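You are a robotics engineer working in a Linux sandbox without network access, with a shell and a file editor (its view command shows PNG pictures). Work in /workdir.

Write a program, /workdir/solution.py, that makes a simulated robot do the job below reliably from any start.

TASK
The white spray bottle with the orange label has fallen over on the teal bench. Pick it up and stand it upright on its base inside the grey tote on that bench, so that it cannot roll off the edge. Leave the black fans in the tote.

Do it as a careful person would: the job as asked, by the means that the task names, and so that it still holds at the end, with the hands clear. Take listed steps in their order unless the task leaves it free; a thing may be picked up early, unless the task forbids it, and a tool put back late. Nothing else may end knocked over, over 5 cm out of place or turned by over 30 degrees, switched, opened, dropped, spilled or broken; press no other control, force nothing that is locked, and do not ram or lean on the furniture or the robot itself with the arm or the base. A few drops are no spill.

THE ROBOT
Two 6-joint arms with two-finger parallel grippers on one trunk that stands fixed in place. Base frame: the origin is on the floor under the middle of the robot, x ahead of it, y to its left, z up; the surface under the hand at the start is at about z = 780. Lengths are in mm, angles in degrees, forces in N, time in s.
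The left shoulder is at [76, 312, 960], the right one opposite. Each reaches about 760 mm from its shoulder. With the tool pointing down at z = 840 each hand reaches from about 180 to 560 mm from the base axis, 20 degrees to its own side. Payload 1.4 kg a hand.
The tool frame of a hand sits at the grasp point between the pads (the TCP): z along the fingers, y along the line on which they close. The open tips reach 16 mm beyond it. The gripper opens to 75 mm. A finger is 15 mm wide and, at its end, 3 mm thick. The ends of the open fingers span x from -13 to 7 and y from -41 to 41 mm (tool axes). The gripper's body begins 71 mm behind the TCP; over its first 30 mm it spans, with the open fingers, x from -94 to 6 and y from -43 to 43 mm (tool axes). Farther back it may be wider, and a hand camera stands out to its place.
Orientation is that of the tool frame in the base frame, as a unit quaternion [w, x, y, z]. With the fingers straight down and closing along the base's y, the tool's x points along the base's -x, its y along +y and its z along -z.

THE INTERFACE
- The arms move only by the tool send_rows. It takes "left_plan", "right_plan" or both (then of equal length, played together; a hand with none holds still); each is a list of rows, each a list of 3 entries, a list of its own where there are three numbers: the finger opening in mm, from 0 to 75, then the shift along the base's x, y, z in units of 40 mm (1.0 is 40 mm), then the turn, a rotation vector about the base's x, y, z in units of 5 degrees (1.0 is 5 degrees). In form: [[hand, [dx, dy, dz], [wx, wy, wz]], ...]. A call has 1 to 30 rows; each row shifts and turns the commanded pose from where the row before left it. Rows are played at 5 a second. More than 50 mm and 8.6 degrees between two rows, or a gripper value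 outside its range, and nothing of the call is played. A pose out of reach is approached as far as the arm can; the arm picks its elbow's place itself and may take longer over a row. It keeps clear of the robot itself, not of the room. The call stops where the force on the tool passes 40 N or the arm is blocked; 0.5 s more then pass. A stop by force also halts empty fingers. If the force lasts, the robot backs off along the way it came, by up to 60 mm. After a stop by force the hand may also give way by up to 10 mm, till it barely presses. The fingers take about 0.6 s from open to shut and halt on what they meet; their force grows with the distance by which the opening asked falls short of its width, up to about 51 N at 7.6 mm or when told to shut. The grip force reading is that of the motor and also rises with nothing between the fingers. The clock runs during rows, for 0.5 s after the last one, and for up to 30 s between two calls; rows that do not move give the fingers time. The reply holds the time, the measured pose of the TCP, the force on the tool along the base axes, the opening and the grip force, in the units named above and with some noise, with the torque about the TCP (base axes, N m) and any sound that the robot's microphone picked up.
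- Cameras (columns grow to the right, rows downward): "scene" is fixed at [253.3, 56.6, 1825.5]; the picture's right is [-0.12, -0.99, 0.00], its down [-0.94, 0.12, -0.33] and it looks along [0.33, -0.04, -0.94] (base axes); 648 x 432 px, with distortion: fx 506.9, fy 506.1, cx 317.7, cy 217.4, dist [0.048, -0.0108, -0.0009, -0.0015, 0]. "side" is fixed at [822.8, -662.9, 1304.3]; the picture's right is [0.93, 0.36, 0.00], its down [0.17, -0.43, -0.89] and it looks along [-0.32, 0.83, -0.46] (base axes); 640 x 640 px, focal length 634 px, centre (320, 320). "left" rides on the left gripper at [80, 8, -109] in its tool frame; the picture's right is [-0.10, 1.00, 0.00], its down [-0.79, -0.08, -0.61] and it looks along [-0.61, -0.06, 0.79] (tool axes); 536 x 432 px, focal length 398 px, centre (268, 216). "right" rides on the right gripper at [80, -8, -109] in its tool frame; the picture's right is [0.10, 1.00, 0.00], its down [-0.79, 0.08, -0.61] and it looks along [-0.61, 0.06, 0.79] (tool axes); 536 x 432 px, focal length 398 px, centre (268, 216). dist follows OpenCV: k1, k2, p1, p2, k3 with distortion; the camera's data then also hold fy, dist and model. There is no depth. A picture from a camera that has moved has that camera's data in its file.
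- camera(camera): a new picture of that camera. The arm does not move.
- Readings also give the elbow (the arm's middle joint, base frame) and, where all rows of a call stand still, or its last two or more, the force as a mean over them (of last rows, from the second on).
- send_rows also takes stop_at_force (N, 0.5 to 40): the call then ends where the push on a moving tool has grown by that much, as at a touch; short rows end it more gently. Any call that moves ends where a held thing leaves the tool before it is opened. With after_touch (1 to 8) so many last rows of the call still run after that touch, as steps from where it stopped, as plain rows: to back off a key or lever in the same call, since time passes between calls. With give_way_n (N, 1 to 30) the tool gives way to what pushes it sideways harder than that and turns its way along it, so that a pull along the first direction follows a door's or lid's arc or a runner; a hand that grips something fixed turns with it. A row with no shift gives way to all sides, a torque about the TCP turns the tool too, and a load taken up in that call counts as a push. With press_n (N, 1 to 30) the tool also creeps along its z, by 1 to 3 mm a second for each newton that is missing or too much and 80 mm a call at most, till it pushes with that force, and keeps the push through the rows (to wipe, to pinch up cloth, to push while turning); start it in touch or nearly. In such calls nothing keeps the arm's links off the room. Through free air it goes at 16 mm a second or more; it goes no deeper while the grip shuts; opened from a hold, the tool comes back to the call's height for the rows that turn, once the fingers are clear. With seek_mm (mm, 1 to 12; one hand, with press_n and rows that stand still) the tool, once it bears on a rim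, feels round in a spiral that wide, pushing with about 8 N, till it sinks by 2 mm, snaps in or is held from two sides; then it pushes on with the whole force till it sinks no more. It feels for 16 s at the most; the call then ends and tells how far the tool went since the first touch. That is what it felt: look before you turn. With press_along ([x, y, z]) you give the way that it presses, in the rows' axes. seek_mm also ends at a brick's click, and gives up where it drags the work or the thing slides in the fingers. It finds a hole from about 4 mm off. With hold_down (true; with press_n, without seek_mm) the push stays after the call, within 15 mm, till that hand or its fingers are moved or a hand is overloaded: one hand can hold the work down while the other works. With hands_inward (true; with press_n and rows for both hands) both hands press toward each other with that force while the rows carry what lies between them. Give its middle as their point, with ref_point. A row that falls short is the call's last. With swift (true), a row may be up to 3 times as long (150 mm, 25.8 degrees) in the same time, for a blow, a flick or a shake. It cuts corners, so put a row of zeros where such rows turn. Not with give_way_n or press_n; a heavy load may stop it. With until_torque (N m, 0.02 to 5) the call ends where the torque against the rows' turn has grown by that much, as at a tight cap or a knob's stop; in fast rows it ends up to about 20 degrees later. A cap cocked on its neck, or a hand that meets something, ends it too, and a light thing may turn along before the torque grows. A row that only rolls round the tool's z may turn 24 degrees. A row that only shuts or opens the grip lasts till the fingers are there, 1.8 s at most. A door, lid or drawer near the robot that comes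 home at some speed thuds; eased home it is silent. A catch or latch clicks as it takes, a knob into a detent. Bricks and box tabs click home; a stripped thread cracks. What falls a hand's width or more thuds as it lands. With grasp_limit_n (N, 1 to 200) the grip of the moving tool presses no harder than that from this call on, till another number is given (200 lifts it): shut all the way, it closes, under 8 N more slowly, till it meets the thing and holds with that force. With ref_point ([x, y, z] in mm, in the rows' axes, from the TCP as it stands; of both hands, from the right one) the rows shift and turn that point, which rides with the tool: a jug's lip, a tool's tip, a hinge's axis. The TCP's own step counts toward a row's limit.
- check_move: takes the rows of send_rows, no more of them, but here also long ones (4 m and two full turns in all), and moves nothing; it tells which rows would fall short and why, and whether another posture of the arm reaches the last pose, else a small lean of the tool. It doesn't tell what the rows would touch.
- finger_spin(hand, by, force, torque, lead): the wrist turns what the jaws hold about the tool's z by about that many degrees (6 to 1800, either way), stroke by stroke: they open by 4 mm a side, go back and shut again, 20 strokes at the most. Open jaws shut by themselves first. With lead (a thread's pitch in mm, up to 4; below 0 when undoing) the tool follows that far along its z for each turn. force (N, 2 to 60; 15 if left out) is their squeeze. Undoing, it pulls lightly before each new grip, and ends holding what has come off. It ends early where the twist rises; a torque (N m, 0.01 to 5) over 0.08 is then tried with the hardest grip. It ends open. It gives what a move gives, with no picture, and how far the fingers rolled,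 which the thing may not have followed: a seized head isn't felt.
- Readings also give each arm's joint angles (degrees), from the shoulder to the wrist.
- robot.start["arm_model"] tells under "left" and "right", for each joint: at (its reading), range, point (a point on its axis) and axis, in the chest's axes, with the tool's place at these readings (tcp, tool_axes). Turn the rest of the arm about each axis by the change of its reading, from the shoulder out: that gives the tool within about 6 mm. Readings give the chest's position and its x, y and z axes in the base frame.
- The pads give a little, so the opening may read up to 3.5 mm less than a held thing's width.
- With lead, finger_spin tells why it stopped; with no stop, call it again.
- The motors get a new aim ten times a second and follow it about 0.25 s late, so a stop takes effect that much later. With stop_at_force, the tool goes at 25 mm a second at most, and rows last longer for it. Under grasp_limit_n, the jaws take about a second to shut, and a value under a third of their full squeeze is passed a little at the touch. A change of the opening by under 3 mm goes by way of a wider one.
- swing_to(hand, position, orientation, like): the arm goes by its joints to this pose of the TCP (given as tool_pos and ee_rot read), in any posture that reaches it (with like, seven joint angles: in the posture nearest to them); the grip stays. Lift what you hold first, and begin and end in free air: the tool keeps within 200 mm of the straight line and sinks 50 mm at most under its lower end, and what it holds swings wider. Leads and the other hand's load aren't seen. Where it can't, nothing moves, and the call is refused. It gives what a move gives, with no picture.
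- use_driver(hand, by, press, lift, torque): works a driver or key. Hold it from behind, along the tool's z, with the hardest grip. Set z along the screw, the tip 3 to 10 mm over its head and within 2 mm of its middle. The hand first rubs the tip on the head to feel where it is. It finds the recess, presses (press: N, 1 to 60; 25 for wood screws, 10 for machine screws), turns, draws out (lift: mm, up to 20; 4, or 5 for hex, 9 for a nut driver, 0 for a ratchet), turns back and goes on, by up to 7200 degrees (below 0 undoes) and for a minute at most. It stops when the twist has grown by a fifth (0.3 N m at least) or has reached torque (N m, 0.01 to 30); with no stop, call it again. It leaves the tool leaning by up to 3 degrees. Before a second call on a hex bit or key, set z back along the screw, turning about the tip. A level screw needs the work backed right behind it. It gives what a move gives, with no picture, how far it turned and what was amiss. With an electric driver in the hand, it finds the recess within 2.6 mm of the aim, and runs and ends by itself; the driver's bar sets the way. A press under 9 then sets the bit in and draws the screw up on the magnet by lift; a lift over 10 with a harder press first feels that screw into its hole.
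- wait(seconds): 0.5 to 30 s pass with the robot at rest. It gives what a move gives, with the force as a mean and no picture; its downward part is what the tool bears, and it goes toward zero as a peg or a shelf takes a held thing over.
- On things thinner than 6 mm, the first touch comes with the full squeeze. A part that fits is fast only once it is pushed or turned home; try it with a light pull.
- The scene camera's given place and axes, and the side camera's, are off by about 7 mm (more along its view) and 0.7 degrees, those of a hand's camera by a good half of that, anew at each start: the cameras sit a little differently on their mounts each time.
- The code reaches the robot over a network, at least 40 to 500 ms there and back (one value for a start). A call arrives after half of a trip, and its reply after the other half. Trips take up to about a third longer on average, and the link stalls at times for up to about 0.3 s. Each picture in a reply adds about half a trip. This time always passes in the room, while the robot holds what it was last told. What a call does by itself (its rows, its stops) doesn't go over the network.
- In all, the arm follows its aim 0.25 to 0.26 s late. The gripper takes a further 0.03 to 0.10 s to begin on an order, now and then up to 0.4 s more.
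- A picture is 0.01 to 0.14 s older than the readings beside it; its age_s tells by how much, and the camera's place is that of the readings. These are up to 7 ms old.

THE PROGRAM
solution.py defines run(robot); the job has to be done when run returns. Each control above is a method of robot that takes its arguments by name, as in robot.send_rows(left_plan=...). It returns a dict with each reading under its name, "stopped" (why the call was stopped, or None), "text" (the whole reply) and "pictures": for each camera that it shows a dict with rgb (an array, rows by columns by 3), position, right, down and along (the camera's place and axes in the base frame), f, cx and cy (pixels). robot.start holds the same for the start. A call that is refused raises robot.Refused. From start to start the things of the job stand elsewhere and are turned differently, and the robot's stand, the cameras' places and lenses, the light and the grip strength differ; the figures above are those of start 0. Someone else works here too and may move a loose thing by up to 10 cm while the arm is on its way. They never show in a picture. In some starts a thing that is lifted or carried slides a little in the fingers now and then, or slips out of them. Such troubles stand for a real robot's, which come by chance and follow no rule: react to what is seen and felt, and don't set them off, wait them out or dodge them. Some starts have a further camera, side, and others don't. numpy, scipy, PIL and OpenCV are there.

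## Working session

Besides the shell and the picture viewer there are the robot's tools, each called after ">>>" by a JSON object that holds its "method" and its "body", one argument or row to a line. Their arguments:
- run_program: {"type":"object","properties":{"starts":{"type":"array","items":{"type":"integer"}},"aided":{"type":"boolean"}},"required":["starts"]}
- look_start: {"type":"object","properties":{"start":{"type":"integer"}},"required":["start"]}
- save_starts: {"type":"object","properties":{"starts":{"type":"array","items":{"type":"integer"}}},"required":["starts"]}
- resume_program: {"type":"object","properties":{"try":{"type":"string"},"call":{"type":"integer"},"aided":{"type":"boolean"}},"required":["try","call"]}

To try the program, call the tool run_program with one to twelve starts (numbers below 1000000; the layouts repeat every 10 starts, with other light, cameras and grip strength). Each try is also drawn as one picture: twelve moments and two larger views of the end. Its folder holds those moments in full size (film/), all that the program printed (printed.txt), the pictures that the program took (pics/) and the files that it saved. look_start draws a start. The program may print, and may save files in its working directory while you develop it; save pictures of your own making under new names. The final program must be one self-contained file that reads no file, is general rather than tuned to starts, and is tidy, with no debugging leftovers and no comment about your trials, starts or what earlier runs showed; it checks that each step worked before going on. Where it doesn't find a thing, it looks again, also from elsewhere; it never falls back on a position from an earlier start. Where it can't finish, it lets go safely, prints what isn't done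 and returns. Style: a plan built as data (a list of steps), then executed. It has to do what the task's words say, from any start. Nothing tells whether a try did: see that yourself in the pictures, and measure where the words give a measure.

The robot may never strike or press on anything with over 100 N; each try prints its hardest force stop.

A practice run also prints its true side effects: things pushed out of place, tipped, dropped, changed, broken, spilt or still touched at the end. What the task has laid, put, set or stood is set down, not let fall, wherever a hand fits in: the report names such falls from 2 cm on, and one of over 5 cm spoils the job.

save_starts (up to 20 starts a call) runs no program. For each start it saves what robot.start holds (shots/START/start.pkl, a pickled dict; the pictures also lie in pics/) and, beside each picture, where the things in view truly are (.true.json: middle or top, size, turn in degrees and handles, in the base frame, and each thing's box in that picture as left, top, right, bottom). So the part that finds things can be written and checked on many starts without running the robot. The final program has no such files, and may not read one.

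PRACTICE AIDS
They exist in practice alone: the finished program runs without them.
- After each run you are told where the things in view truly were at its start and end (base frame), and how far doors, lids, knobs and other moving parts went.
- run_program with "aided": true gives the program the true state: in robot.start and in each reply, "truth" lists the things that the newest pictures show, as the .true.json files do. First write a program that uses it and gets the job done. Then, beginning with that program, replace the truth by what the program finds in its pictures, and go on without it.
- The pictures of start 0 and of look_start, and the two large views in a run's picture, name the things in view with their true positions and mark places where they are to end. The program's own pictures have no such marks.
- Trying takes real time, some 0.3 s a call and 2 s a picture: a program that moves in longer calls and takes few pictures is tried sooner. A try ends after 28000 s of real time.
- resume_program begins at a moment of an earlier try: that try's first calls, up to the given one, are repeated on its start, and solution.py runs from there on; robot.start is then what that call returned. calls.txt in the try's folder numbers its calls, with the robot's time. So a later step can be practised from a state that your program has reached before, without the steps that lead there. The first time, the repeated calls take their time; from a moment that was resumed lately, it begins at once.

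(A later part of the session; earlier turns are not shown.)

```bash
cd /workdir; cat src/70_job.py
```

```text
# ------------------------------------------------------------------- the job

ROUNDS = 9
UPRIGHT = 7.0  # the bottle counts as standing up to this tilt
RELAY_COST = 0.6  # for standing the bottle on the bench on its way, to take it anew
PARKED = (-35.0, *TUCKED)
LOOKOUTS = [  # the posture of both arms, and whether their cameras look as well
    (PARKED, False), ((-75.0, *TUCKED), False),
    ((10.0, -25.0, 85.0, 85.0, 90.0, 0.0), True), ((-25.0, -25.0, 85.0, 85.0, 90.0, 0.0), True)]


def settled(view, bottle, room):
    """A bottle at rest, moved along the line of sight onto what it rests on,
    and put exactly upright if it nearly is."""
    floor = room.floor_under(bottle[:3, 3])
    if abs(BOTTLE.lowest(bottle) - floor) < 40:
        bottle = fit_bottle([view], bottle, floor=floor, first=6)[0]
    if tilt(bottle) < UPRIGHT and abs(bottle[2, 3] - floor) < 40:
        bottle = at_level(turned(bottle, righting(bottle), apply(bottle, MIDDLE)), floor)
    return bottle


class Job:
    """What is known of the bottle and the tote, and the steps that act on it."""

    def __init__(self, robot):
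        self.robot = robot
        self.arms = {hand: Arm(robot, hand) for hand in SIDES}
        self.chains = [arm.chain for arm in self.arms.values()]
        self.fixed = [camera for camera in ("scene", "side") if camera in robot.start["pictures"]]
        self.offsets = {}  # how far each fixed camera is seen to be from its given place
        self.pinches = all_pinches()
        self.room = self.bottle = None
        self.overview = self.chart = None  # the camera in which the tote was found, and that view
        self.relays = None  # places on the bench where the bottle may be stood, with their costs
        self.shove = self.home = None  # the tote's move in progress, and its pose before the first
        self.way = self.arm = self.angle = None  # the move in progress, its arm, its angle on the bottle

    # --- looking

    def view(self, camera):
        picture = self.robot.camera(camera=camera)["pictures"][camera]
        if camera in self.fixed:
            correction = shift(*self.offsets[camera])
            blockers = [solid for arm in self.arms.values() for solid in arm.chain.solids(arm.q, arm.gap)]
        else:
            arm = self.arms[camera]
            correction = arm.tool @ inv(arm.read_pose)
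            blockers = [apply(arm.tool, solid) for solid in finger_solids(arm.gap)]
        return View(picture, correction, blockers)

    def look_for_both(self, cameras):
        """Finds the tote and the bottle anew; tells whether both were seen."""
        self.offsets = {camera: np.zeros(3) for camera in self.fixed}
        room = bottle = None
        for camera in cameras:
            view = self.view(camera)
            tote = None if room else find_tote(view, tote_guesses(view))
            if tote is not None:
                self.overview, self.chart, room = camera, view, Room(tote, [])
            view.block(room.walls() if room else [])
            if bottle is None:
                bottle, witness = find_bottle(view), view
            if tote is not None:
                room.fans = find_fans(view, room, bottle)
            if room and bottle is not None:
                self.room, self.bottle = room, settled(witness, bottle, room)
                return True
        self.room, self.bottle = room or self.room, bottle
        return False

    def survey(self):
        if self.room is None:
            self.look_for_both(self.fixed)
        for posture, with_hands in LOOKOUTS:
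            for arm in self.arms.values():
                self.travel(arm, np.array(posture))
            if self.look_for_both([*self.fixed, *(self.arms if with_hands else ())]):
                return
        raise Setback("the bottle and the tote were not both found")

    @property
    def seat(self):
        return NECK if self.shove else self.way.pinch.seat[:3, 3]

    def sight(self, span, loose):
        """The bottle's pose as the working hand's camera shows it."""
        bottle, share = refind_bottle(self.view(self.arm.hand), self.bottle, self.seat, span, loose)
        if share < 0.35:
            raise Setback("the hand's camera does not show the bottle where it should be")
        return bottle

    def align_hand(self, seen, actual):
        """Learns the wrist's skew from how the bottle, truly turned like `actual`, appears to the
        hand's camera. Places the bottle by that, and tells how far its seat then is from `actual`."""
        tool = self.arm.tool
        self.arm.align(rotvec(actual @ inv(seen)))
        self.bottle = self.arm.tool @ inv(tool) @ seen
        return apply(self.bottle, self.seat) - apply(actual, self.seat)

    def move_camera(self, camera, step):
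        """Takes a camera to be off by this much more, and with it what it has shown."""
        if camera in self.fixed:
            self.offsets[camera] = self.offsets[camera] + step
        if camera == self.overview:
            self.room = self.room.moved(shift(*step[:2]))

    def track_tote(self, view):
        """Follows the tote and the fans to where a new picture shows them."""
        view.blockers += [apply(self.bottle, solid) for solid in BOTTLE.solids]
        tote = find_tote(view, [self.room.tote])
        tote = find_tote(view, tote_guesses(view)) if tote is None else tote
        if tote is None:
            return
        self.room = self.room.moved(tote @ inv(self.room.tote))
        for fan in find_fans(view, self.room, None, least=0.35):
            if norm(self.room.fans - fan).min(initial=np.inf) > 20:
                self.room.fans = np.vstack([self.room.fans, fan])

    def observe(self):
        """Measures the held bottle's tilt, and the tote's place beside it, from outside."""
        views = [self.view(camera) for camera in self.fixed]
        for view in views:
            view.block(self.room.walls())
        bottle, drifts = fit_bottle(views, self.bottle, self.seat, loose=(1, 4), drift=10, first=16)
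        sure = [agreement(view, shift(*-drift) @ bottle) > 0.5 for view, drift in zip(views, drifts)]
        step = self.align_hand(self.bottle, bottle) if any(sure) else np.zeros(3)
        for camera, view, drift in zip(self.fixed, views, drifts * np.array(sure)[:, None] + step):
            self.move_camera(camera, drift)
            if camera == self.overview:
                view.eye = view.eye + drift
                self.track_tote(view)

    def check_unmoved(self):
        if self.overview not in self.fixed:
            return
        view, tote = self.view(self.overview), self.room.tote
        view.block(self.room.walls())
        if len(outline(view, self.bottle)[0]) > 60:
            bottle = fit_bottle([view], self.bottle, loose=(6, 3), first=8)[0]
            if agreement(view, bottle) < 0.4:
                raise Setback("the bottle is no longer where it was")
        self.track_tote(view)
        if norm((self.room.tote - tote)[:2, 3]) > 15:
            raise Setback("the tote is no longer where it was")

    # --- moving the empty hand

    def distance(self, points):
        """How far points are from everything; what is not yet found may stand anywhere."""
        if self.room is None or self.bottle is None:
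            return points[..., 2] - BENCH - 270
        return np.minimum(self.room.headroom(points), BOTTLE.distance(self.bottle, points))

    def travel(self, arm, posture):
        if np.abs(arm.q - posture).max() > 4:
            arm.follow(plan_travel(arm.chain, arm.q, posture, arm.opening, self.distance)[1:], BRISK)
        if np.abs(arm.q - posture).max() > 8:
            raise Setback(f"the {arm.hand} arm did not get where it was sent")
        arm.in_step = True

    def go_to(self, tool, opening):
        if opening != self.arm.opening:
            self.arm.fingers(opening)
        self.travel(self.arm, self.arm.chain.solve(tool)[0])

    def grasp_poses(self, *backs):
        return self.bottle @ np.array([self.way.pinch.grasp(self.angle, back) for back in backs])

    def locate(self, span, loose):
        """Places the untouched bottle, and the room with it, by the hand's camera."""
        step = self.align_hand(self.sight(span, loose), self.bottle)
        if norm(step) > span + 12:
            raise Setback("the bottle has moved")
        for camera in {self.overview, *self.fixed}:
            self.move_camera(camera, step)

    def close_in(self):
        """Brings the pads to their seat in stages, guided by the hand's camera."""
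        self.arm.through(self.grasp_poses(80, 65, 50), GENTLE)
        self.locate(12, 3)
        self.arm.through(self.grasp_poses(40, 20, 0), GENTLE)
        for tolerance in (2.5, 4, 7):
            self.locate(8, 3)
            goal, = self.grasp_poses(0)
            if norm((goal - self.arm.tool)[:3, 3]) < tolerance:
                return
            self.arm.settle(goal, 2)
        raise Setback("the pads do not get to their seat")

    def withdraw(self):
        """Takes the open hand back from the bottle, and upward where that has more room."""
        tool, pinch = self.arm.tool, self.way.pinch
        bottle = tool @ inv(pinch.grasp(self.angle))
        ways = [between(tool, shift(z=rise) @ bottle @ pinch.grasp(self.angle, STANDOFF), 8)
                for rise in (25, 0, 60, 120)]

        def cost(way):
            beside = BOTTLE.distance(bottle, self.arm.chain.points(self.arm.chain.solve(way)[0], self.arm.opening))
            leeway = arm_leeway(self.arm.chain, way, self.arm.opening, self.room)
            return np.minimum(risk(leeway), 5).sum() + np.minimum(risk(beside.min(-1) + 8), 5).sum()

        self.arm.through(ways[np.argmin([cost(way) + i / 4 for i, way in enumerate(ways)])], GENTLE)

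    # --- moving the bottle

    def pinch(self, force):
        self.arm.fingers(0, force)
        if not self.way.pinch.width * 0.6 < self.arm.gap < self.way.pinch.width + 7:
            raise Setback(f"the fingers shut on {self.arm.gap:.0f} mm, not on their seat")
        self.bottle = self.sight(8, 3)

    @property
    def grasp(self):
        return inv(self.bottle) @ self.arm.tool

    def move_bottle(self, goals, pace, weights, within=np.inf):
        """Moves the held bottle through some poses, and sees how it then sits in the fingers."""
        grasp = self.grasp
        self.arm.load_place = apply(inv(grasp), BALANCE)
        try:
            self.arm.through(goals @ grasp, pace, weights)
            self.arm.settle(goals[-1] @ grasp, within, np.ravel(weights)[-1])
        finally:
            self.bottle = self.arm.tool @ inv(grasp)
        self.bottle = self.sight(10, 3)

    def bring(self, goal, within):
        self.move_bottle(between(self.bottle, goal, 8), GENTLE, WEIGHT, within)

    def lift(self):
        """Takes the bottle's weight while twisting it on the spot, and lifts it to the carrying level."""
        start, _, lifted = self.way.bottles[:3]
        twisted = turned(self.bottle, rotvec(lifted @ inv(start)), self.bottle[:3, 3])
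        goals = np.array([self.bottle, *between(self.bottle, shift(z=JUST_OFF) @ twisted, 8)])
        self.move_bottle(goals, GENTLE, borne(np.linspace(0, JUST_OFF, len(goals))), within=10)
        self.bring(at_level(twisted, lifted[2, 3]), within=10)
        self.observe()

    def spots(self):
        """Where the bottle may be stood next, and the cost of each place."""
        return [np.concatenate(pair) for pair in zip(tote_spots(self.room), self.relays)]

    def choose_spot(self):
        """Plans the rest of the way anew from what is known by now."""
        way = plan_carry(self.arm.chain, self.way.pinch, self.angle, self.grasp,
                         self.bottle, *self.spots(), self.room)
        if way.chain is None:
            raise Setback("no free spot can be reached with this grasp")
        self.way = way
        if norm(apply(way.bottles[2], BOTTLE.corners) - apply(self.bottle, BOTTLE.corners)).max() > 20:
            self.bring(way.bottles[2], within=10)

    def carry_over(self):
        """Brings the bottle over its spot, following the tote if that is seen elsewhere."""
        for tolerance in (8, 10, 12, 15, 20):
            tote = self.room.tote
            self.bring(self.way.bottles[-2], within=6)
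            self.observe()
            self.way.bottles[-2:] = over, spot = self.room.tote @ inv(tote) @ self.way.bottles[-2:]
            if norm((self.room.tote - tote)[:2, 3]) > 25 or self.room.gap_to(spot) < 5:
                self.choose_spot()
            elif norm((over - self.bottle)[:2, 3]) < tolerance:
                return
        raise Setback("the bottle does not come to hang over its spot")

    def lower(self):
        """Lowers the bottle till it is just over its spot, and then hands its weight to the floor."""
        spot = self.way.bottles[-1]
        self.bring(shift(z=32) @ spot, within=5)
        self.move_bottle(shift(z=[-2, -2]) @ spot, SLOW, [WEIGHT, 0])

    def tip_up(self):
        """Raises the bottle's head while its base stays down and it swivels between the pads."""
        pinch, planned = self.way.pinch, self.way.bottles
        bottles = shift(*apply(self.bottle, self.seat) - apply(planned[0], self.seat)) @ planned
        parts = np.linspace(0, 1, len(bottles))
        weights = WEIGHT * BALANCE[2] / self.seat[2] * np.clip(1.5 - 2 * parts, 0, 1)
        self.arm.load_place = np.array(pinch.pad)
        self.arm.through((bottles @ pinch.grasp(self.way.angles))[1:], GENTLE, weights[1:])
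        self.angle = self.way.angles[-1]
        self.bottle = self.arm.tool @ inv(pinch.grasp(self.angle))
        self.bottle = self.sight(20, 8)

    def steady(self):
        """Makes sure that the held bottle is upright, moving its head over its base if not. The arm
        bears no load by now and is too soft to hold one up, so the base rests on something."""
        for tolerance in (3, 3, 4, UPRIGHT):
            self.observe()
            base = self.bottle[:3, 3]
            if BOTTLE.lowest(self.bottle) > self.room.floor_under(base) + 35:
                raise Setback("the bottle has come to rest on something else")
            if tilt(self.bottle) < tolerance:
                return
            self.move_bottle(between(self.bottle, turned(self.bottle, righting(self.bottle), base), 4), SLOW, 0.0)
        raise Setback("the bottle does not come to stand on its base")

    def release(self):
        self.arm.fingers(self.way.pinch.opening)

    # --- moving the tote

    @property
    def tote_frame(self):
        """The tote's pose, at the height at which the hand's camera has seen the bottle in it."""
        return shift(z=(self.bottle - self.shove.bottle)[2, 3]) @ self.room.tote

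    def go_to_wall(self):
        self.go_to(self.tote_frame @ self.shove.holds[0], WALL_OPENING)

    def meet_wall(self):
        tools = self.tote_frame @ self.shove.holds[1:]
        self.arm.through(tools, GENTLE)
        if self.shove.pinched:
            self.arm.settle(tools[-1], 4)
            self.arm.fingers(0)
            if not 8 < self.arm.gap < 22:
                raise Setback(f"the fingers shut on {self.arm.gap:.0f} mm, not on the tote's wall")

    def slide_tote(self, seen_at):
        self.home = seen_at if self.home is None else self.home
        self.arm.through(self.tote_frame @ self.shove.moves[1:] @ self.shove.holds[-1], SLOW)
        move = self.room.tote @ self.shove.moves[-1] @ inv(self.room.tote)
        self.room, self.bottle = self.room.moved(move), move @ self.bottle

    def leave_wall(self):
        self.arm.fingers(WALL_OPENING)
        self.arm.through(self.arm.tool @ inv(self.shove.holds[-1]) @ self.shove.holds[-2::-1], GENTLE)

    # --- ending a move that went wrong

    def put_back(self):
        """Takes a bottle that is still held, and does not stand, back the way it came."""
        path, weights = map(np.array, zip(*self.arm.trail[::-1]))
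        base = self.bottle[:3, 3]
        stands = weights[0] == 0 and tilt(self.bottle) < UPRIGHT and base[2] < self.room.floor_under(base) + 35
        if self.arm.holds and not stands:
            self.arm.follow(path, GENTLE, weights)
            self.angle = self.way.angles[0]
        if self.arm.holds:
            self.bottle = self.arm.tool @ inv(self.way.pinch.grasp(self.angle))

    def put_down(self):
        """Lowers a bottle that still hangs in the fingers onto whatever is under it."""
        if self.arm.holds and self.arm.trail[-1][1] > 0:
            bottle = self.arm.tool @ inv(self.way.pinch.grasp(self.angle))
            goal = shift(z=BENCH - BOTTLE.lowest(bottle)) @ self.arm.tool
            self.arm.through(np.array([goal, goal]), SLOW, [self.arm.trail[-1][1], 0])

    def back_off(self):
        if self.shove:
            actions = [self.leave_wall]
        else:
            self.way.pinch.cost += 0.25
            near = self.arm.opening == 0 or norm(apply(self.bottle, self.seat) - self.arm.tool[:3, 3]) < 90
            actions = [self.put_back, self.put_down, self.release, self.withdraw] if near else []
        for action in actions:
            try:
                action()
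            except Setback as setback:
                print(f"While backing off: {setback}")

    # --- the plan

    def bottle_is_placed(self):
        return (tilt(self.bottle) < UPRIGHT and self.room.in_tote(self.bottle[:3, 3]) > 15
                and self.room.gap_to(self.bottle) > -10)

    def choose_transfer(self):
        """A standing bottle goes to the tote, or to a place on the bench from which that is much easier."""
        places = bench_spots(self.room, self.chart)
        self.relays = places[:0], np.zeros(0)
        way = plan_transfer(self.chains, self.pinches, self.bottle, *self.spots(), self.room)
        if way.cost > 1.5 + RELAY_COST:
            onward = [plan_transfer(self.chains, self.pinches, place, *self.spots(), self.room).cost
                      for place in places]
            self.relays = places, RELAY_COST + np.array(onward)
            way = plan_transfer(self.chains, self.pinches, self.bottle, *self.spots(), self.room)
        return way

    def choose_move(self):
        """The way to move the bottle or the shove for the tote, whichever is to come next."""
        if self.bottle_is_placed():
            return None if self.home is None else plan_push(self.chains, self.bottle, self.room, self.home)
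        if tilt(self.bottle) < UPRIGHT:
            return self.choose_transfer()
        moves = [plan_raise(self.chains, self.pinches, self.bottle, self.room)]
        if moves[0].cost > 3 + DRAW_COST and self.room.in_tote(apply(self.bottle, BALANCE)) > 0:
            moves.append(plan_draw(self.chains, self.pinches, self.bottle, self.room, self.chart))
        return min(moves, key=lambda move: move.cost)

    def steps_for_tote(self):
        return [("go near the bottle", self.go_to, self.shove.lookout, WALL_OPENING),
                ("check that nothing has moved", self.check_unmoved),
                ("look at the bottle closely", self.locate, 40, 5),
                ("go to the tote's wall", self.go_to_wall),
                ("check that nothing has moved", self.check_unmoved),
                ("take hold of the wall", self.meet_wall),
                ("slide the tote", self.slide_tote, self.room.tote),
                ("leave the wall", self.leave_wall)]

    def steps_for_bottle(self):
        pinch = self.way.pinch
        approach = [("go near the bottle", self.go_to, self.bottle @ pinch.lookout(self.angle), pinch.opening),
                    ("check that nothing has moved", self.check_unmoved),
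                    ("look at the bottle closely", self.locate, 40, 5),
                    ("close in on it", self.close_in)]
        stand_up = [("pinch it lightly", self.pinch, LIGHT_GRIP),
                    ("tip it up", self.tip_up)]
        carry = [("pinch it firmly", self.pinch, FULL_GRIP),
                 ("lift it", self.lift),
                 ("choose its spot", self.choose_spot),
                 ("carry it over the spot", self.carry_over),
                 ("lower it", self.lower)]
        leave = [("check that it stands", self.steady),
                 ("let go of it", self.release),
                 ("take the hand away", self.withdraw)]
        return approach + (stand_up if tilt(self.bottle) > UPRIGHT else carry) + leave

    def plan(self):
        """The next move as a list of steps (what each does, its method, its arguments); none if all is done."""
        move = self.choose_move()
        if move is None:
            return []
        if move.cost == np.inf:
            raise Setback("no arm has a clear way for the next move")
        self.arm = self.arms[move.chain.hand]
        if isinstance(move, Shove):
            self.shove = move
            return self.steps_for_tote()
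        self.shove, self.way, self.angle = None, move, move.angles[0]
        return self.steps_for_bottle()


def run(robot):
    job = Job(robot)
    for rounds_left in reversed(range(ROUNDS)):
        job.arm = None
        try:
            job.survey()
            steps = job.plan()
            if not steps:
                print("Done: the bottle stands upright in the tote.")
                return
            for what, action, *arguments in steps if rounds_left else []:
                print(f"Step: {what}")
                action(*arguments)
        except Setback as setback:
            print(f"Setback: {setback}")
            if job.arm:
                job.back_off()
    if job.room and job.bottle is not None and job.bottle_is_placed():
        print("Not done: the bottle stands in the tote, but the tote is not back in its place.")
    else:
        print("Not done: the bottle was not seen to stand upright in the tote.")
```

```bash
cd /workdir; cat src/60_arm.py
```

```text
# --------------------------------------------------------------- arm control

BRISK, GENTLE, SLOW = (32.0, 6.0), (17.0, 3.0), (9.0, 2.0)  # top speeds, mm and degrees a row
LEAST_BEND = 17.0  # with its elbow any straighter the arm does not follow
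MOST_ROWS = 30
EASING = (0.0, 0.0, 0.35, 0.7, 1.0)
FULL_GRIP, LIGHT_GRIP = 200.0, 20.0  # under the light grip the bottle still swivels


class Setback(Exception):
    """A step did not work, so the job has to be looked at afresh."""


class Stopped(Setback):
    """The robot ended a call early, in some row."""

    def __init__(self, why):
        super().__init__(f"the move was {why}")
        row = re.search(r"row (\d+)", why)
        self.row = int(row[1]) if row else MOST_ROWS


def strides(poses):
    """The shifts and rotation vectors from each pose to the next."""
    return np.diff(poses[:, :3, 3], axis=0), rotvec(poses[1:] @ inv(poses[:-1]))


class Arm:
    """Moves one arm, making up for its joints' friction and for how they yield to a load."""

    def __init__(self, robot, hand):
        self.robot, self.hand, self.chain = robot, hand, Chain(hand, robot.start)
        self.readings = robot.start
        self.opening = OPEN
        self.load_place = np.zeros(3)
        self.skew = np.zeros(6)  # how far the joints are seen to be from their readings
        self.yielded = np.zeros(6)  # how far the load holds them off their aims
        self.play = np.zeros(6)  # how far friction holds them back
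        self.aim = self.q  # the joint angles last commanded, where they are known
        self.in_step = True  # not so after a stop, till the arm is known to be free
        self.trail = [(self.q, 0.0)]  # postures and loads since the fingers last moved

    @property
    def read_pose(self):
        w, *xyz = self.readings[f"{self.hand}_ee_rot"]
        pose = shift(*self.readings[f"{self.hand}_tool_pos"])
        pose[:3, :3] = Rotation.from_quat([*xyz, w]).as_matrix()
        return pose

    @property
    def q(self):
        return self.chain.solve(self.read_pose)[0] + self.skew

    @property
    def tool(self):
        return self.chain.tool(self.q)

    def align(self, error):
        """Takes the wrist to be turned by this rotation vector from what was believed."""
        rates = rotvec(self.chain.tool(self.q + np.eye(6)[3:]) @ inv(self.tool))
        self.skew[3:] += np.linalg.solve(rates @ rates.T + 0.01 * np.eye(3), rates @ error)
        self.skew = np.clip(self.skew, -9, 9)

    @property
    def gap(self):
        return self.readings[f"{self.hand}_finger_gap"]

    @property
    def holds(self):
        return self.opening == 0 and self.gap > 8

    def send(self, shifts, turns, **options):
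        rows = [[self.opening, (a / 40).tolist(), (b / 5).tolist()] for a, b in zip(shifts, turns)]
        try:
            self.readings = self.robot.send_rows(**{f"{self.hand}_plan": rows}, **options)
        except self.robot.Refused as refusal:
            raise Setback(f"the move was refused: {refusal}") from refusal
        if self.readings["stopped"]:
            self.aim, self.in_step = None, False
            raise Stopped(str(self.readings["stopped"]))

    def fingers(self, opening, force=FULL_GRIP):
        self.opening, self.yielded = float(opening), np.zeros(6)
        self.trail = [(self.q, 0.0)]
        self.send(*np.zeros((2, 4, 3)), grasp_limit_n=force)
        if opening and abs(self.gap - opening) > 6:
            raise Setback("the fingers did not open")

    def glide(self, path, yields, weights):
        """One call, with a posture, its yield and its load for the start and for each row."""
        path = path + np.linspace(self.q - path[0], 0, len(path))
        plays = [self.play]
        for step in np.diff(path, axis=0):
            plays.append(np.clip(plays[-1] + np.clip(5 * step, -FRICTION, FRICTION), -FRICTION, FRICTION))
        aims, play = path + plays - yields - self.skew, plays[-1]
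        if self.aim is not None:  # a small error of the model is made up for, a larger one is a touch
            error, most = self.aim - aims[0], 0.8 + 0.2 * np.abs(yields[-1])
            aims = aims + np.linspace(error, np.clip(error, -most, most), len(aims))
        eased = weights[-1] > 0.85 * WEIGHT
        if eased:  # leaves part of the load to the friction, which moves nothing
            play = np.where(np.abs(yields[-1]) > FRICTION, FRICTION * np.sign(yields[-1]), play)
            aims = np.vstack([aims, aims[-1] + np.outer(EASING, play - plays[-1])])
        aims[1:] = np.clip(aims[1:], self.chain.low + [0, 0, 12, 0, 0, 0], self.chain.high)
        try:
            self.send(*strides(self.chain.tool(aims)))
        except Stopped as stop:
            row = min(stop.row, len(path)) - 1
            self.yielded = np.clip(self.q - path[row], *np.sort([np.zeros(6), yields[row]], 0)) * self.holds
            self.trail += list(zip(path, weights))[1:row + 1]
            raise
        self.aim, self.yielded = aims[-1] if self.in_step else None, yields[-1]
        self.play = play if eased else np.clip(play + path[-1] - self.q, -FRICTION, FRICTION)
        self.trail += list(zip(path, weights))[1:]

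    def follow(self, path, pace, weights=0.0):
        """Goes through some postures, easing in and out; weights: the load at each."""
        weights = np.broadcast_to(weights, len(path))
        yields = np.vstack([self.yielded, weights[:, None] * self.chain.sag(path, self.load_place)])
        path, weights = np.vstack([self.q, path]), np.array([self.trail[-1][1], *weights])
        fine = np.linspace(0, len(path) - 1, 40 * len(path))
        shifts, turns = strides(self.chain.tool(resampled(path - yields, fine)))
        effort = np.cumsum([0, *np.maximum(norm(shifts) / pace[0], norm(turns) / pace[1]) + 1e-6])
        calls = int(1.6 * effort[-1] / (MOST_ROWS - len(EASING) - 2)) + 1
        ease = (1 - np.cos(np.linspace(0, np.pi, int(1.6 * effort[-1] / calls) + 4))) / 2
        for call in range(calls):
            rows = np.interp((call + ease) * effort[-1] / calls, effort, fine)
            self.glide(*(resampled(table, rows) for table in (path, yields, weights)))
            if self.opening == 0 and not self.holds:
                raise Setback("there is nothing between the fingers")

    def through(self, tools, pace, weights=0.0):
        """Goes through some tool poses, or as near as the arm gets."""
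        path, slack = self.chain.solve(tools, LEAST_BEND)
        if slack.min() < -15:
            raise Setback("the way is out of the arm's reach")
        self.follow(path, pace, weights)

    def settle(self, goal, within, weight=0.0):
        """Works off what the tool lags behind a pose, till that is within some mm."""
        for _ in range(2):
            nearest = self.chain.tool(self.chain.solve(goal, LEAST_BEND)[0])
            (miss,), (twist,) = strides(np.array([self.tool, nearest]))
            if max(norm(miss), 2 * norm(twist)) > within:
                self.through(goal[None], SLOW, weight)
```

```bash
cd /workdir; cat src/50_planning.py src/30_chain.py
```

```text
# ------------------------------------------------------------------ planning

STANDOFF = 110.0  # how far from the grasp the hand's straight approach begins
JUST_OFF = 25.0  # how high the bottle is lifted at first
ANGLES = np.arange(40, 321, 2.5)
MOST_SAG = 10.3  # joints that yield by much more than this in all end a move as blocked
WALL_OPENING = 58.0
SWING = 480.0  # how far from a pulled wall the point lies about which the tote turns
DRAW_COST = 0.5  # for drawing the tote nearer and pushing it back afterwards
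TUCKED = (-10.0, 80.0, 70.0, 90.0, 0.0)  # all joints but the first, with the hand high and near


@dataclass(eq=False)
class Pinch:
    """A place for the pads. They close along the y of `seat`, a pose in the
    bottle's frame, and the hand can be set at any angle about that line:
    90 or 270 is square to the bottle, 180 from over its head."""
    seat: np.ndarray
    width: float
    opening: float
    pad: tuple  # where the seat lies in the tool frame
    cost: float

    def grasp(self, angle, back=0.0):
        """The tool's pose in the bottle's frame, at the grasp or some way back from it."""
        way = turn(Y, np.clip(angle, 90, 270))
        return self.seat @ way @ shift(z=-back) @ inv(way) @ turn(Y, angle) @ inv(shift(*self.pad))

    def lookout(self, angle):
        """The tool's pose for the first look, from which its camera sees the seat."""
        short = np.clip(angle, 90, 270) - angle
        return self.grasp(angle + 0.45 * short) @ shift(z=-STANDOFF - 1.5 * np.abs(short))

    @cached_property
    def leeway(self):
        """For each of ANGLES, the room that the bottle leaves to the hand."""
        def gap(solids, spacing, backs, slips=(0,)):
            points = cloud(solids, spacing)
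            return np.min([BOTTLE.distance(shift(z=slip), apply(self.grasp(ANGLES, back), points)).min(-1)
                           for back in backs for slip in slips], 0)

        body = gap(PALM[:1] + camera_solids(1) + camera_solids(-1), 12, (0, 40))
        fingers = gap(finger_solids(self.opening), 9, (0, 20, 45))
        pads = gap(finger_solids(self.width + 5), 6, (0,), (0, 4) if self.seat[2, 3] > 240 else (0,))
        return np.where((pads > 0) & (fingers > 0), np.minimum(body, fingers + 8), -np.inf)


def all_pinches():
    """The pads go on the head's flat sides, else round the neck; they would slide off the taper under it."""
    head = [Pinch(shift(-2, 0, z) @ turn(Z, azimuth), 24, OPEN, (-5, 0, 4), cost)
            for z, cost in ((253, 0.0), (249, 0.15)) for azimuth in (0, 180)]
    neck = [Pinch(shift(*NECK) @ turn(Z, azimuth), 29, 50, (0, 0, 2), 0.6) for azimuth in range(0, 360, 15)]
    return head + neck


@dataclass
class Way:
    """A way to move the bottle: its poses, and the hand's angle on it at each."""
    cost: float = np.inf
    chain: Chain = None
    pinch: Pinch = None
    bottles: np.ndarray = None
    angles: np.ndarray = None


def risk(gap):
    """The cost of passing something this closely; the models are a little oversize."""
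    return np.where(gap > -4, np.exp(-np.maximum(gap, -4) / 10), np.inf)


def reach_leeway(slack):
    return np.where(slack > 0, slack + 4, -np.inf)


def arm_leeway(chain, tools, gap, room):
    """For tool poses, the lesser of the arm's slack and its distance from the room."""
    q, slack = chain.solve(tools)
    leeway, reached = reach_leeway(slack), slack > 0
    leeway[reached] = np.minimum(leeway[reached], room.headroom(chain.points(q[reached], gap)).min(-1))
    return leeway


def borne(height):
    """The weight that the arm is to bear when the bottle's base is this far off the bench."""
    return WEIGHT * np.interp(height, [0, JUST_OFF], [0.6, 1])


def load_leeway(chain, bottles, grasp):
    """For poses of the hanging bottle, the lesser of the arm's slack and the strain it has to spare."""
    q, slack = chain.solve(bottles @ grasp)
    leeway, reached = reach_leeway(slack - 8), slack > 8
    sag = borne(bottles[reached, 2, 3] - BENCH) * norm(chain.sag(q[reached], apply(inv(grasp), BALANCE)))
    leeway[reached] = np.minimum(leeway[reached], 20 * (MOST_SAG - sag))
    return leeway


def approach_leeway(chain, pinch, angles, bottle, room):
    """The same for the straight way of the open hand to or from a grasp."""
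    grasps = [pinch.grasp(angles, back) for back in np.linspace(0, STANDOFF, 5)[:-1]] + [pinch.lookout(angles)]
    return arm_leeway(chain, bottle @ np.array(grasps), pinch.opening, room).min(0)


def stays_clear(bottles, room):
    """Whether the bottle's way keeps off the room, apart from where it began."""
    gaps = room.gap_to(bottles)
    return gaps.min() > min(gaps[0], 10) - 3


def tote_spots(room):
    """Upright poses on the tote's floor, and the cost of each."""
    x, y, yaw = box(*(np.arange(-r, r + 1, 8) for r in TOTE_INNER - 38), range(0, 360, 15)).T
    spots = room.tote @ shift(x, y, TOTE_FLOOR) @ turn(Z, yaw)
    gaps = room.distance(apply(spots, ring(12, 52.5, 29, SQUARENESS, 16))).min(-1)
    return spots[gaps > 8], (3 * risk(gaps) + (x ** 2 + y ** 2) / 250 ** 2)[gaps > 8]


def is_bare(view, points):
    """For each group of points on the bench, whether a picture shows nothing unknown there."""
    return sample((1 - view.teal) * view.unblocked(), view.project(points)).mean(-1) < 0.1


def bench_spots(room, view):
    """Upright poses in front of the robot where a picture shows the bench to be bare."""
    x, y, yaw = box((400, 480), (-140, 0, 140), (-25, 0, 25)).T
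    spots = shift(x, y, BENCH) @ turn(Z, yaw)
    round_it = np.vstack([ring(0, radius, radius) for radius in (25, 50, 75)])
    return spots[is_bare(view, apply(spots, round_it)) & (room.gap_to(spots) > 30)]


def at_level(bottle, z):
    return shift(z=z - bottle[2, 3]) @ bottle


def hovering(chain, spots, level, lean):
    """The bottle over some spots, its head leaning toward the shoulder to spare the arm's reach."""
    heading = bearing(spots[:, :3, 3] - chain.foot)
    leaning = turn(Z, heading) @ turn(Y, -lean) @ turn(Z, bearing(spots[:, :3, 0]) - heading)
    return shift(spots[:, 0, 3], spots[:, 1, 3], level) @ leaning


def carry_stations(chain, bottle, over, spot):
    """Sets of poses for the bottle: at the start, just off the bench, lifted, over the spot and
    on it. It may be twisted first, as a hand that points sideways strains the wrist less."""
    def aside(pose):
        return bearing(pose[:3, 0]) - bearing(pose[:3, 3] - chain.foot)

    for twist in (0, wrap(aside(spot) - aside(bottle))):
        twisted = bottle @ turn(Z, twist)
        levels = max(bottle[2, 3], BENCH + JUST_OFF), over[2, 3]
        yield np.array([bottle, *(at_level(twisted, level) for level in levels), over, spot])


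def plan_carry(chain, pinch, angle, grasp, bottle, spots, costs, room):
    """The best way to one of some spots with a given grasp, the tool's pose in the bottle's frame."""
    best = Way()
    spin = np.abs(wrap(bearing(spots[:, :3, 0]) - bearing(bottle[:3, 0])))
    costs = costs + spin / 600 + norm(spots[:, :3, 3] - bottle[:3, 3]) / 3000
    reach = load_leeway(chain, spots, grasp)
    spots, costs, reach = spots[reach > 0], costs[reach > 0], reach[reach > 0]
    crossing = (room.in_tote(spots[:, :3, 3]) > 0) != (room.in_tote(bottle[:3, 3]) > 0)
    for level, lean, extra in ((TOTE_FLOOR + 45, 0, np.where(crossing, np.inf, 0)), (RIM + 40, 0, 0.02),
                               (RIM + 43, 6, 0.06), (RIM + 45, 10, 0.15), (RIM + 40, 14, 0.45)):
        overs, fixed = hovering(chain, spots, level, lean), costs + extra
        hopes = fixed + risk(np.minimum(reach, load_leeway(chain, overs, grasp)))
        for i in np.argsort(hopes)[:60:5]:
            if hopes[i] >= best.cost:
                break
            leaving = approach_leeway(chain, pinch, angle, spots[i], room)
            for stations in carry_stations(chain, bottle, overs[i], spots[i]):
                bottles = np.concatenate([between(*leg, 5) for leg in itertools.pairwise(stations)])
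                cost = fixed[i] + risk(min(arm_leeway(chain, bottles @ grasp, pinch.width, room).min(),
                                           load_leeway(chain, bottles, grasp).min(), leaving))
                if cost < best.cost and stays_clear(np.concatenate([bottle[None], bottles]), room):
                    best = Way(cost, chain, pinch, stations, np.full(len(stations), angle))
    return best


def plan_transfer(chains, pinches, bottle, spots, costs, room):
    """The best way to take the standing bottle to one of some spots."""
    options = [(pinch.cost + risk(leeway) + abs(angle - 110) / 400, pinch, angle)
               for pinch in pinches for angle, leeway in zip(ANGLES[::4], pinch.leeway[::4])]
    best, least = Way(), costs.min(initial=np.inf)
    for (cost, pinch, angle), chain in itertools.product(sorted(options, key=lambda o: o[0]), chains):
        if cost + least >= best.cost:
            break
        cost += risk(approach_leeway(chain, pinch, angle, bottle, room))
        if cost + least < best.cost:
            way = plan_carry(chain, pinch, angle, pinch.grasp(angle), bottle, spots, costs + cost, room)
            best = way if way.cost < best.cost else best
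    return best


def raising(bottle, room, drag, spin, count=16):
    """The bottle's poses as it is tipped up about the edge of its base, drawn a
    little toward its head at first and swung round the vertical."""
    rim = apply(bottle, ring(0, 50, 27, SQUARENESS))
    edge = rim[rim[:, 2] < rim[:, 2].min() + 2].mean(0)
    ahead = bottle[:2, 2] / max(norm(bottle[:2, 2]), 1e-6)
    parts = np.linspace(0, 1, count)
    bottles = np.array([shift(*ahead * drag * min(1, 2.5 * part))
                        @ turned(turned(bottle, righting(bottle) * part, edge), UP * spin * part, edge)
                        for part in parts])
    rise = room.floor_under(bottles[-1, :3, 3]) - BOTTLE.lowest(bottles)
    return shift(z=rise - rise[0] * (1 - parts)) @ bottles


def cheapest_columns(costs):
    """The cheapest way down a table's rows that drifts slowly across its columns."""
    jumps = np.abs(np.subtract.outer(*[np.arange(costs.shape[1])] * 2))
    toll = np.where(jumps <= 7, 0.0005 * jumps ** 2, np.inf)
    total, origins = costs[0], []
    for row in costs[1:]:
        origins.append((total + toll).argmin(1))
        total = (total + toll).min(1) + row
    columns = [total.argmin()]
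    for origin in reversed(origins):
        columns.insert(0, origin[columns[0]])
    return total.min(), np.array(columns)


def plan_swivel(chain, pinch, bottles, room, limit):
    """The hand's best angle on the bottle at each of its poses, if that can cost under a limit."""
    def table(leeway):
        costs = (risk(leeway) + risk(pinch.leeway)) / 8
        costs[0] += risk(pinch.leeway)
        return costs

    tools = bottles[:, None] @ pinch.grasp(ANGLES)
    leeway = reach_leeway(chain.solve(tools)[1])
    if cheapest_columns(table(leeway))[0] >= limit:
        return np.inf, None
    usable = np.isfinite(table(leeway))
    leeway[usable] = arm_leeway(chain, tools[usable], pinch.width, room)
    costs = table(leeway)
    for end in (0, -1):
        costs[end, usable[end]] += risk(approach_leeway(chain, pinch, ANGLES[usable[end]], bottles[end], room))
    cost, columns = cheapest_columns(costs)
    return cost, ANGLES[columns]


def plan_raise(chains, pinches, bottle, room):
    """The best way to stand a lying or leaning bottle up about where it is."""
    level = [pinch for pinch in pinches if abs((bottle @ pinch.seat)[2, 1]) < 0.27]
    options = []
    for drag, spin in itertools.product((0, 35, 70, 105), range(-120, 121, 30)):
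        bottles = raising(bottle, room, drag, spin)
        if stays_clear(bottles, room):
            cost = drag / 400 + abs(spin) / 100 + 2 * risk(room.gap_to(bottles[-1]) / 1.5)
            options += [(cost + pinch.cost + abs((bottle @ pinch.seat)[2, 1]), pinch, bottles) for pinch in level]
    best = Way()
    for (cost, pinch, bottles), chain in itertools.product(sorted(options, key=lambda o: o[0]), chains):
        if cost >= best.cost:
            break
        rest, angles = plan_swivel(chain, pinch, bottles, room, best.cost - cost)
        if cost + rest < best.cost:
            best = Way(cost + rest, chain, pinch, bottles, angles)
    return best


@dataclass
class Shove:
    """A way to slide the tote. The hand gets its bearings from the bottle in it."""
    cost: float = np.inf
    chain: Chain = None
    bottle: np.ndarray = None
    lookout: np.ndarray = None  # the tool's pose for looking at the bottle
    holds: np.ndarray = None  # its poses on the way to the wall, in the tote's frame
    moves: np.ndarray = None  # the tote's poses, in that frame as well
    pinched: bool = False


def plan_shove(chains, hold, away, moves, bottle, room):
    """The best way to slide the tote from a given hold on its wall, which is left along `away`."""
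    def leeway(chain, tools):
        points = chain.points(chain.solve(tools)[0], WALL_OPENING)
        return np.minimum(arm_leeway(chain, tools, WALL_OPENING, room), BOTTLE.distance(bottle, points).min(-1))

    holds, neck = shift(*np.outer(away, (1, 0.6, 0.3, 0))) @ hold, apply(bottle, NECK)
    pitch, back = box((20, 30, 40), (140, 180, 220, 260), [0]).T[:2]
    shoves = []
    for chain in chains:
        lookouts = shift(*neck) @ turn(Z, bearing(neck - chain.foot)) @ turn(Y, 90 + pitch) @ shift(z=-back)
        costs = risk(leeway(chain, lookouts) / 2) + (back - 140) / 600
        slack = chain.solve(room.tote @ moves @ hold)[1]
        cost = costs.min() + risk(min(*leeway(chain, room.tote @ holds[:-1]), *reach_leeway(slack)))
        shoves.append(Shove(cost, chain, bottle, lookouts[costs.argmin()], holds, moves))
    return min(shoves, key=lambda shove: shove.cost)


def plan_draw(chains, pinches, bottle, room, view):
    """The best way to bring a bottle that lies in the tote within reach: one side
    wall is pinched and pulled, so that the tote swings about its other end."""
    best = Shove()
    front = box([-TOTE_OUTER[0] - 20], np.linspace(-1, 1, 20) * TOTE_OUTER[1], [BENCH])
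    for side in (1, -1):
        hold = shift(-58, side * (TOTE_OUTER[1] - 8), RIM - 17) @ turn(Y, 120)
        pivot = hold[:3, 3] - [0, side * SWING, 0]
        moves = shift(*pivot) @ turn(Z, side * np.linspace(0, 16, 8)) @ shift(*-pivot)
        shove = plan_shove(chains, hold, (-20, 0, 80), moves, bottle, room)
        cost = shove.cost + DRAW_COST
        if cost < best.cost and is_bare(view, apply(room.tote @ moves, front)).all():
            move = room.tote @ moves[-1] @ inv(room.tote)
            cost += plan_raise(chains, pinches, move @ bottle, room.moved(move)).cost
            best = replace(shove, cost=cost, pinched=True) if cost < best.cost else best
    return best


def plan_push(chains, bottle, room, home):
    """The best way to push the tote back by its near wall, at the end that is
    farther from its old place; None if neither end has far to go."""
    back = inv(room.tote) @ home
    holds = shift(-TOTE_OUTER[0] - 16, [-150, 150], RIM - 28) @ turn(Y, 115)
    to_go = (back @ holds - holds)[:, 0, 3]
    if to_go.max() < 22:
        return None
    moves = np.array([np.eye(4), *between(np.eye(4), back, 7)])
    return plan_shove(chains, holds[to_go.argmax()], (-70, 0, 25), moves, bottle, room)


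def plan_travel(chain, start, goal, gap, distance):
    """The roomiest of a few ways between two postures, as joint angles."""
    def vias(q):
        higher, slack = chain.solve(shift(z=120) @ chain.tool(q))
        tucked = np.array([q[0], *TUCKED])
        return [[], [tucked]] + ([[higher], [higher, tucked]] if slack > 5 else [])

    def cost(way):
        legs = [np.linspace(a, b, int(np.abs(b - a).max() / 3) + 2) for a, b in itertools.pairwise(way)]
        gaps = distance(chain.points(np.concatenate(legs), gap)).min(-1)
        return np.sum(np.exp(-gaps / 20) + 0.004 + 100 * (gaps < min(gaps[0], gaps[-1], 20) - 3))

    return min((np.array([start, *first, *last[::-1], goal])
                for first, last in itertools.product(vias(start), vias(goal))), key=cost)


# ------------------------------------------------------------ the arm's model

SIDES = {"left": 1, "right": -1}
SHOULDER_OFFSET, UPPER_ARM, FOREARM, FOREARM_BEND, WRIST = 20.0, 264.0, 252.3, 13.76, 74.0
TOOL_OFFSET = np.array([44.0, 0.0, 166.4])
GIVE = np.array([0.75, 0.75, 0.75, 5.5, 5.5, 5.5])  # how each joint yields, degrees per N m
FRICTION = np.array([0.22, 0.65, 0.55, 0.65, 0.3, 0.18])  # how far each joint trails its aim
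OPEN = 75.0


def finger_solids(gap):
    blade = [(5, 16, 3), (-9, 16, 3), (5, -20, 11), (-58, -38, 8), (5, -71, 30), (-58, -71, 28)]
    heel = [(-58, -38, 8), (-100, -54, 20), (-100, -71, 20), (-58, -71, 28)]
    return [np.array([(x, side * (gap / 2 + y), z) for x, z, thick in part for y in (0, thick)])
            for side in (-1, 1) for part in (blade, heel)]


def camera_solids(side):
    lens = 8 * side
    return [box((-14, 80), (lens - 5, lens + 5), (-123, -113)),
            apply(shift(87, lens, -118) @ turn(Y, -38), box(*[(-11, 11)] * 3))]


PALM = [box((-94, 6), (-50, 50), (-101, -71)), apply(shift(-TOOL_OFFSET[0]), drum(32, -200, -101, 8))]
LINKS = [[box((-38, 38), (-38, 38), (40, UPPER_ARM + 35))],
         [box((-70, 30), (-38, 38), (-20, FOREARM + 10))],
         [box((-87, -32), (-33, 33), (-50, 33)), box((-38, 38), (-52, 52), (-110, -42))]]


class Chain:
    """Kinematics and shape of one arm; q holds its six joint angles."""

    def __init__(self, hand, start):
        model = start["arm_model"][hand]
        self.hand, self.side = hand, SIDES[hand]
        self.low, self.high = np.delete(model["range"], 2, axis=0).T
        self.low[2] = FOREARM_BEND
        self.foot = np.add(start["chest position"], [*model["point"][0][:2], model["point"][1][2]])
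        self.link_points = [cloud(solids, 45) for solids in LINKS[1:]]
        self.clouds = {}

    def frames(self, q):
        """The frames of upper arm, forearm, wrist and tool."""
        q = np.moveaxis(np.asarray(q, float), -1, 0)
        upper = shift(*self.foot) @ turn(Z, -self.side * q[0]) @ shift(SHOULDER_OFFSET) @ turn(Y, q[1])
        fore = upper @ shift(z=UPPER_ARM) @ turn(Y, q[2] - FOREARM_BEND)
        wrist = fore @ shift(z=FOREARM) @ turn(Y, q[3] + FOREARM_BEND) @ shift(z=WRIST)
        hand = wrist @ turn(X, self.side * (90 - q[4])) @ turn(Z, -self.side * q[5])
        return upper, fore, wrist, hand @ shift(*TOOL_OFFSET)

    def tool(self, q):
        return self.frames(q)[3]

    def solve(self, T, least_bend=0.0):
        """Joint angles for tool poses, and the slack left to the nearest joint
        limit (degrees) or to the arm's full stretch (mm): below 0 is out of reach."""
        centre = apply(T, -TOOL_OFFSET) - self.foot
        swing = bearing(centre)
        R = (turn(Z, -swing) @ T)[..., :3, :3]
        pitch = np.arctan2(R[..., 0, 2], R[..., 2, 2])
        lean = np.degrees(np.arcsin(np.clip(R[..., 1, 2], -1, 1)))
        out = norm(centre[..., :2]) - SHOULDER_OFFSET - WRIST * np.sin(pitch)
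        up = centre[..., 2] - WRIST * np.cos(pitch)
        span = np.hypot(out, up)
        bend = np.arccos(np.clip((span ** 2 - UPPER_ARM ** 2 - FOREARM ** 2) / (2 * UPPER_ARM * FOREARM),
                                 -1, np.cos(np.radians(least_bend))))
        shoulder = np.degrees(np.arctan2(out, up) - np.arctan2(
            FOREARM * np.sin(bend), UPPER_ARM + FOREARM * np.cos(bend)))
        elbow = np.degrees(bend) + FOREARM_BEND
        across = R[..., 0, :] * np.cos(pitch)[..., None] - R[..., 2, :] * np.sin(pitch)[..., None]
        q = np.stack([-self.side * swing, shoulder, elbow,
                      wrap(np.degrees(pitch) - shoulder - elbow),
                      90 + self.side * lean, self.side * bearing(across)], -1)
        slack = np.minimum(q - self.low, self.high - q).min(-1)
        return q, np.minimum(slack, UPPER_ARM + FOREARM - span)

    def sag(self, q, place):
        """How far the joints yield to each newton of weight at a place in the tool frame."""
        upper, fore, wrist, tool = self.frames(q)
        load = apply(tool, place)
        joints = [(upper, Y, 0), (upper, Y, 1), (fore, Y, 1), (wrist @ shift(z=-WRIST), Y, 1),
                  (wrist, X, -self.side), (tool @ shift(*-TOOL_OFFSET), Z, -self.side)]
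        torques = [sense * np.cross(load - frame[..., :3, 3], frame[..., :3, axis])[..., 2]
                   for frame, axis, sense in joints]
        return GIVE * np.stack(torques, -1) / 1000

    def solids(self, q, gap):
        """The whole arm as convex solids in the base frame."""
        groups = LINKS + [PALM + finger_solids(gap) + camera_solids(self.side)]
        return [apply(frame, solid) for frame, group in zip(self.frames(q), groups) for solid in group]

    def points(self, q, gap):
        """Points all over forearm, wrist and hand, in the base frame."""
        if gap not in self.clouds:
            self.clouds[gap] = np.vstack([cloud(PALM, 26), cloud(camera_solids(self.side), 12),
                                          cloud(finger_solids(gap), 18)])
        groups = self.link_points + [self.clouds[gap]]
        return np.concatenate([apply(*pair) for pair in zip(self.frames(q)[1:], groups)], -2)
```

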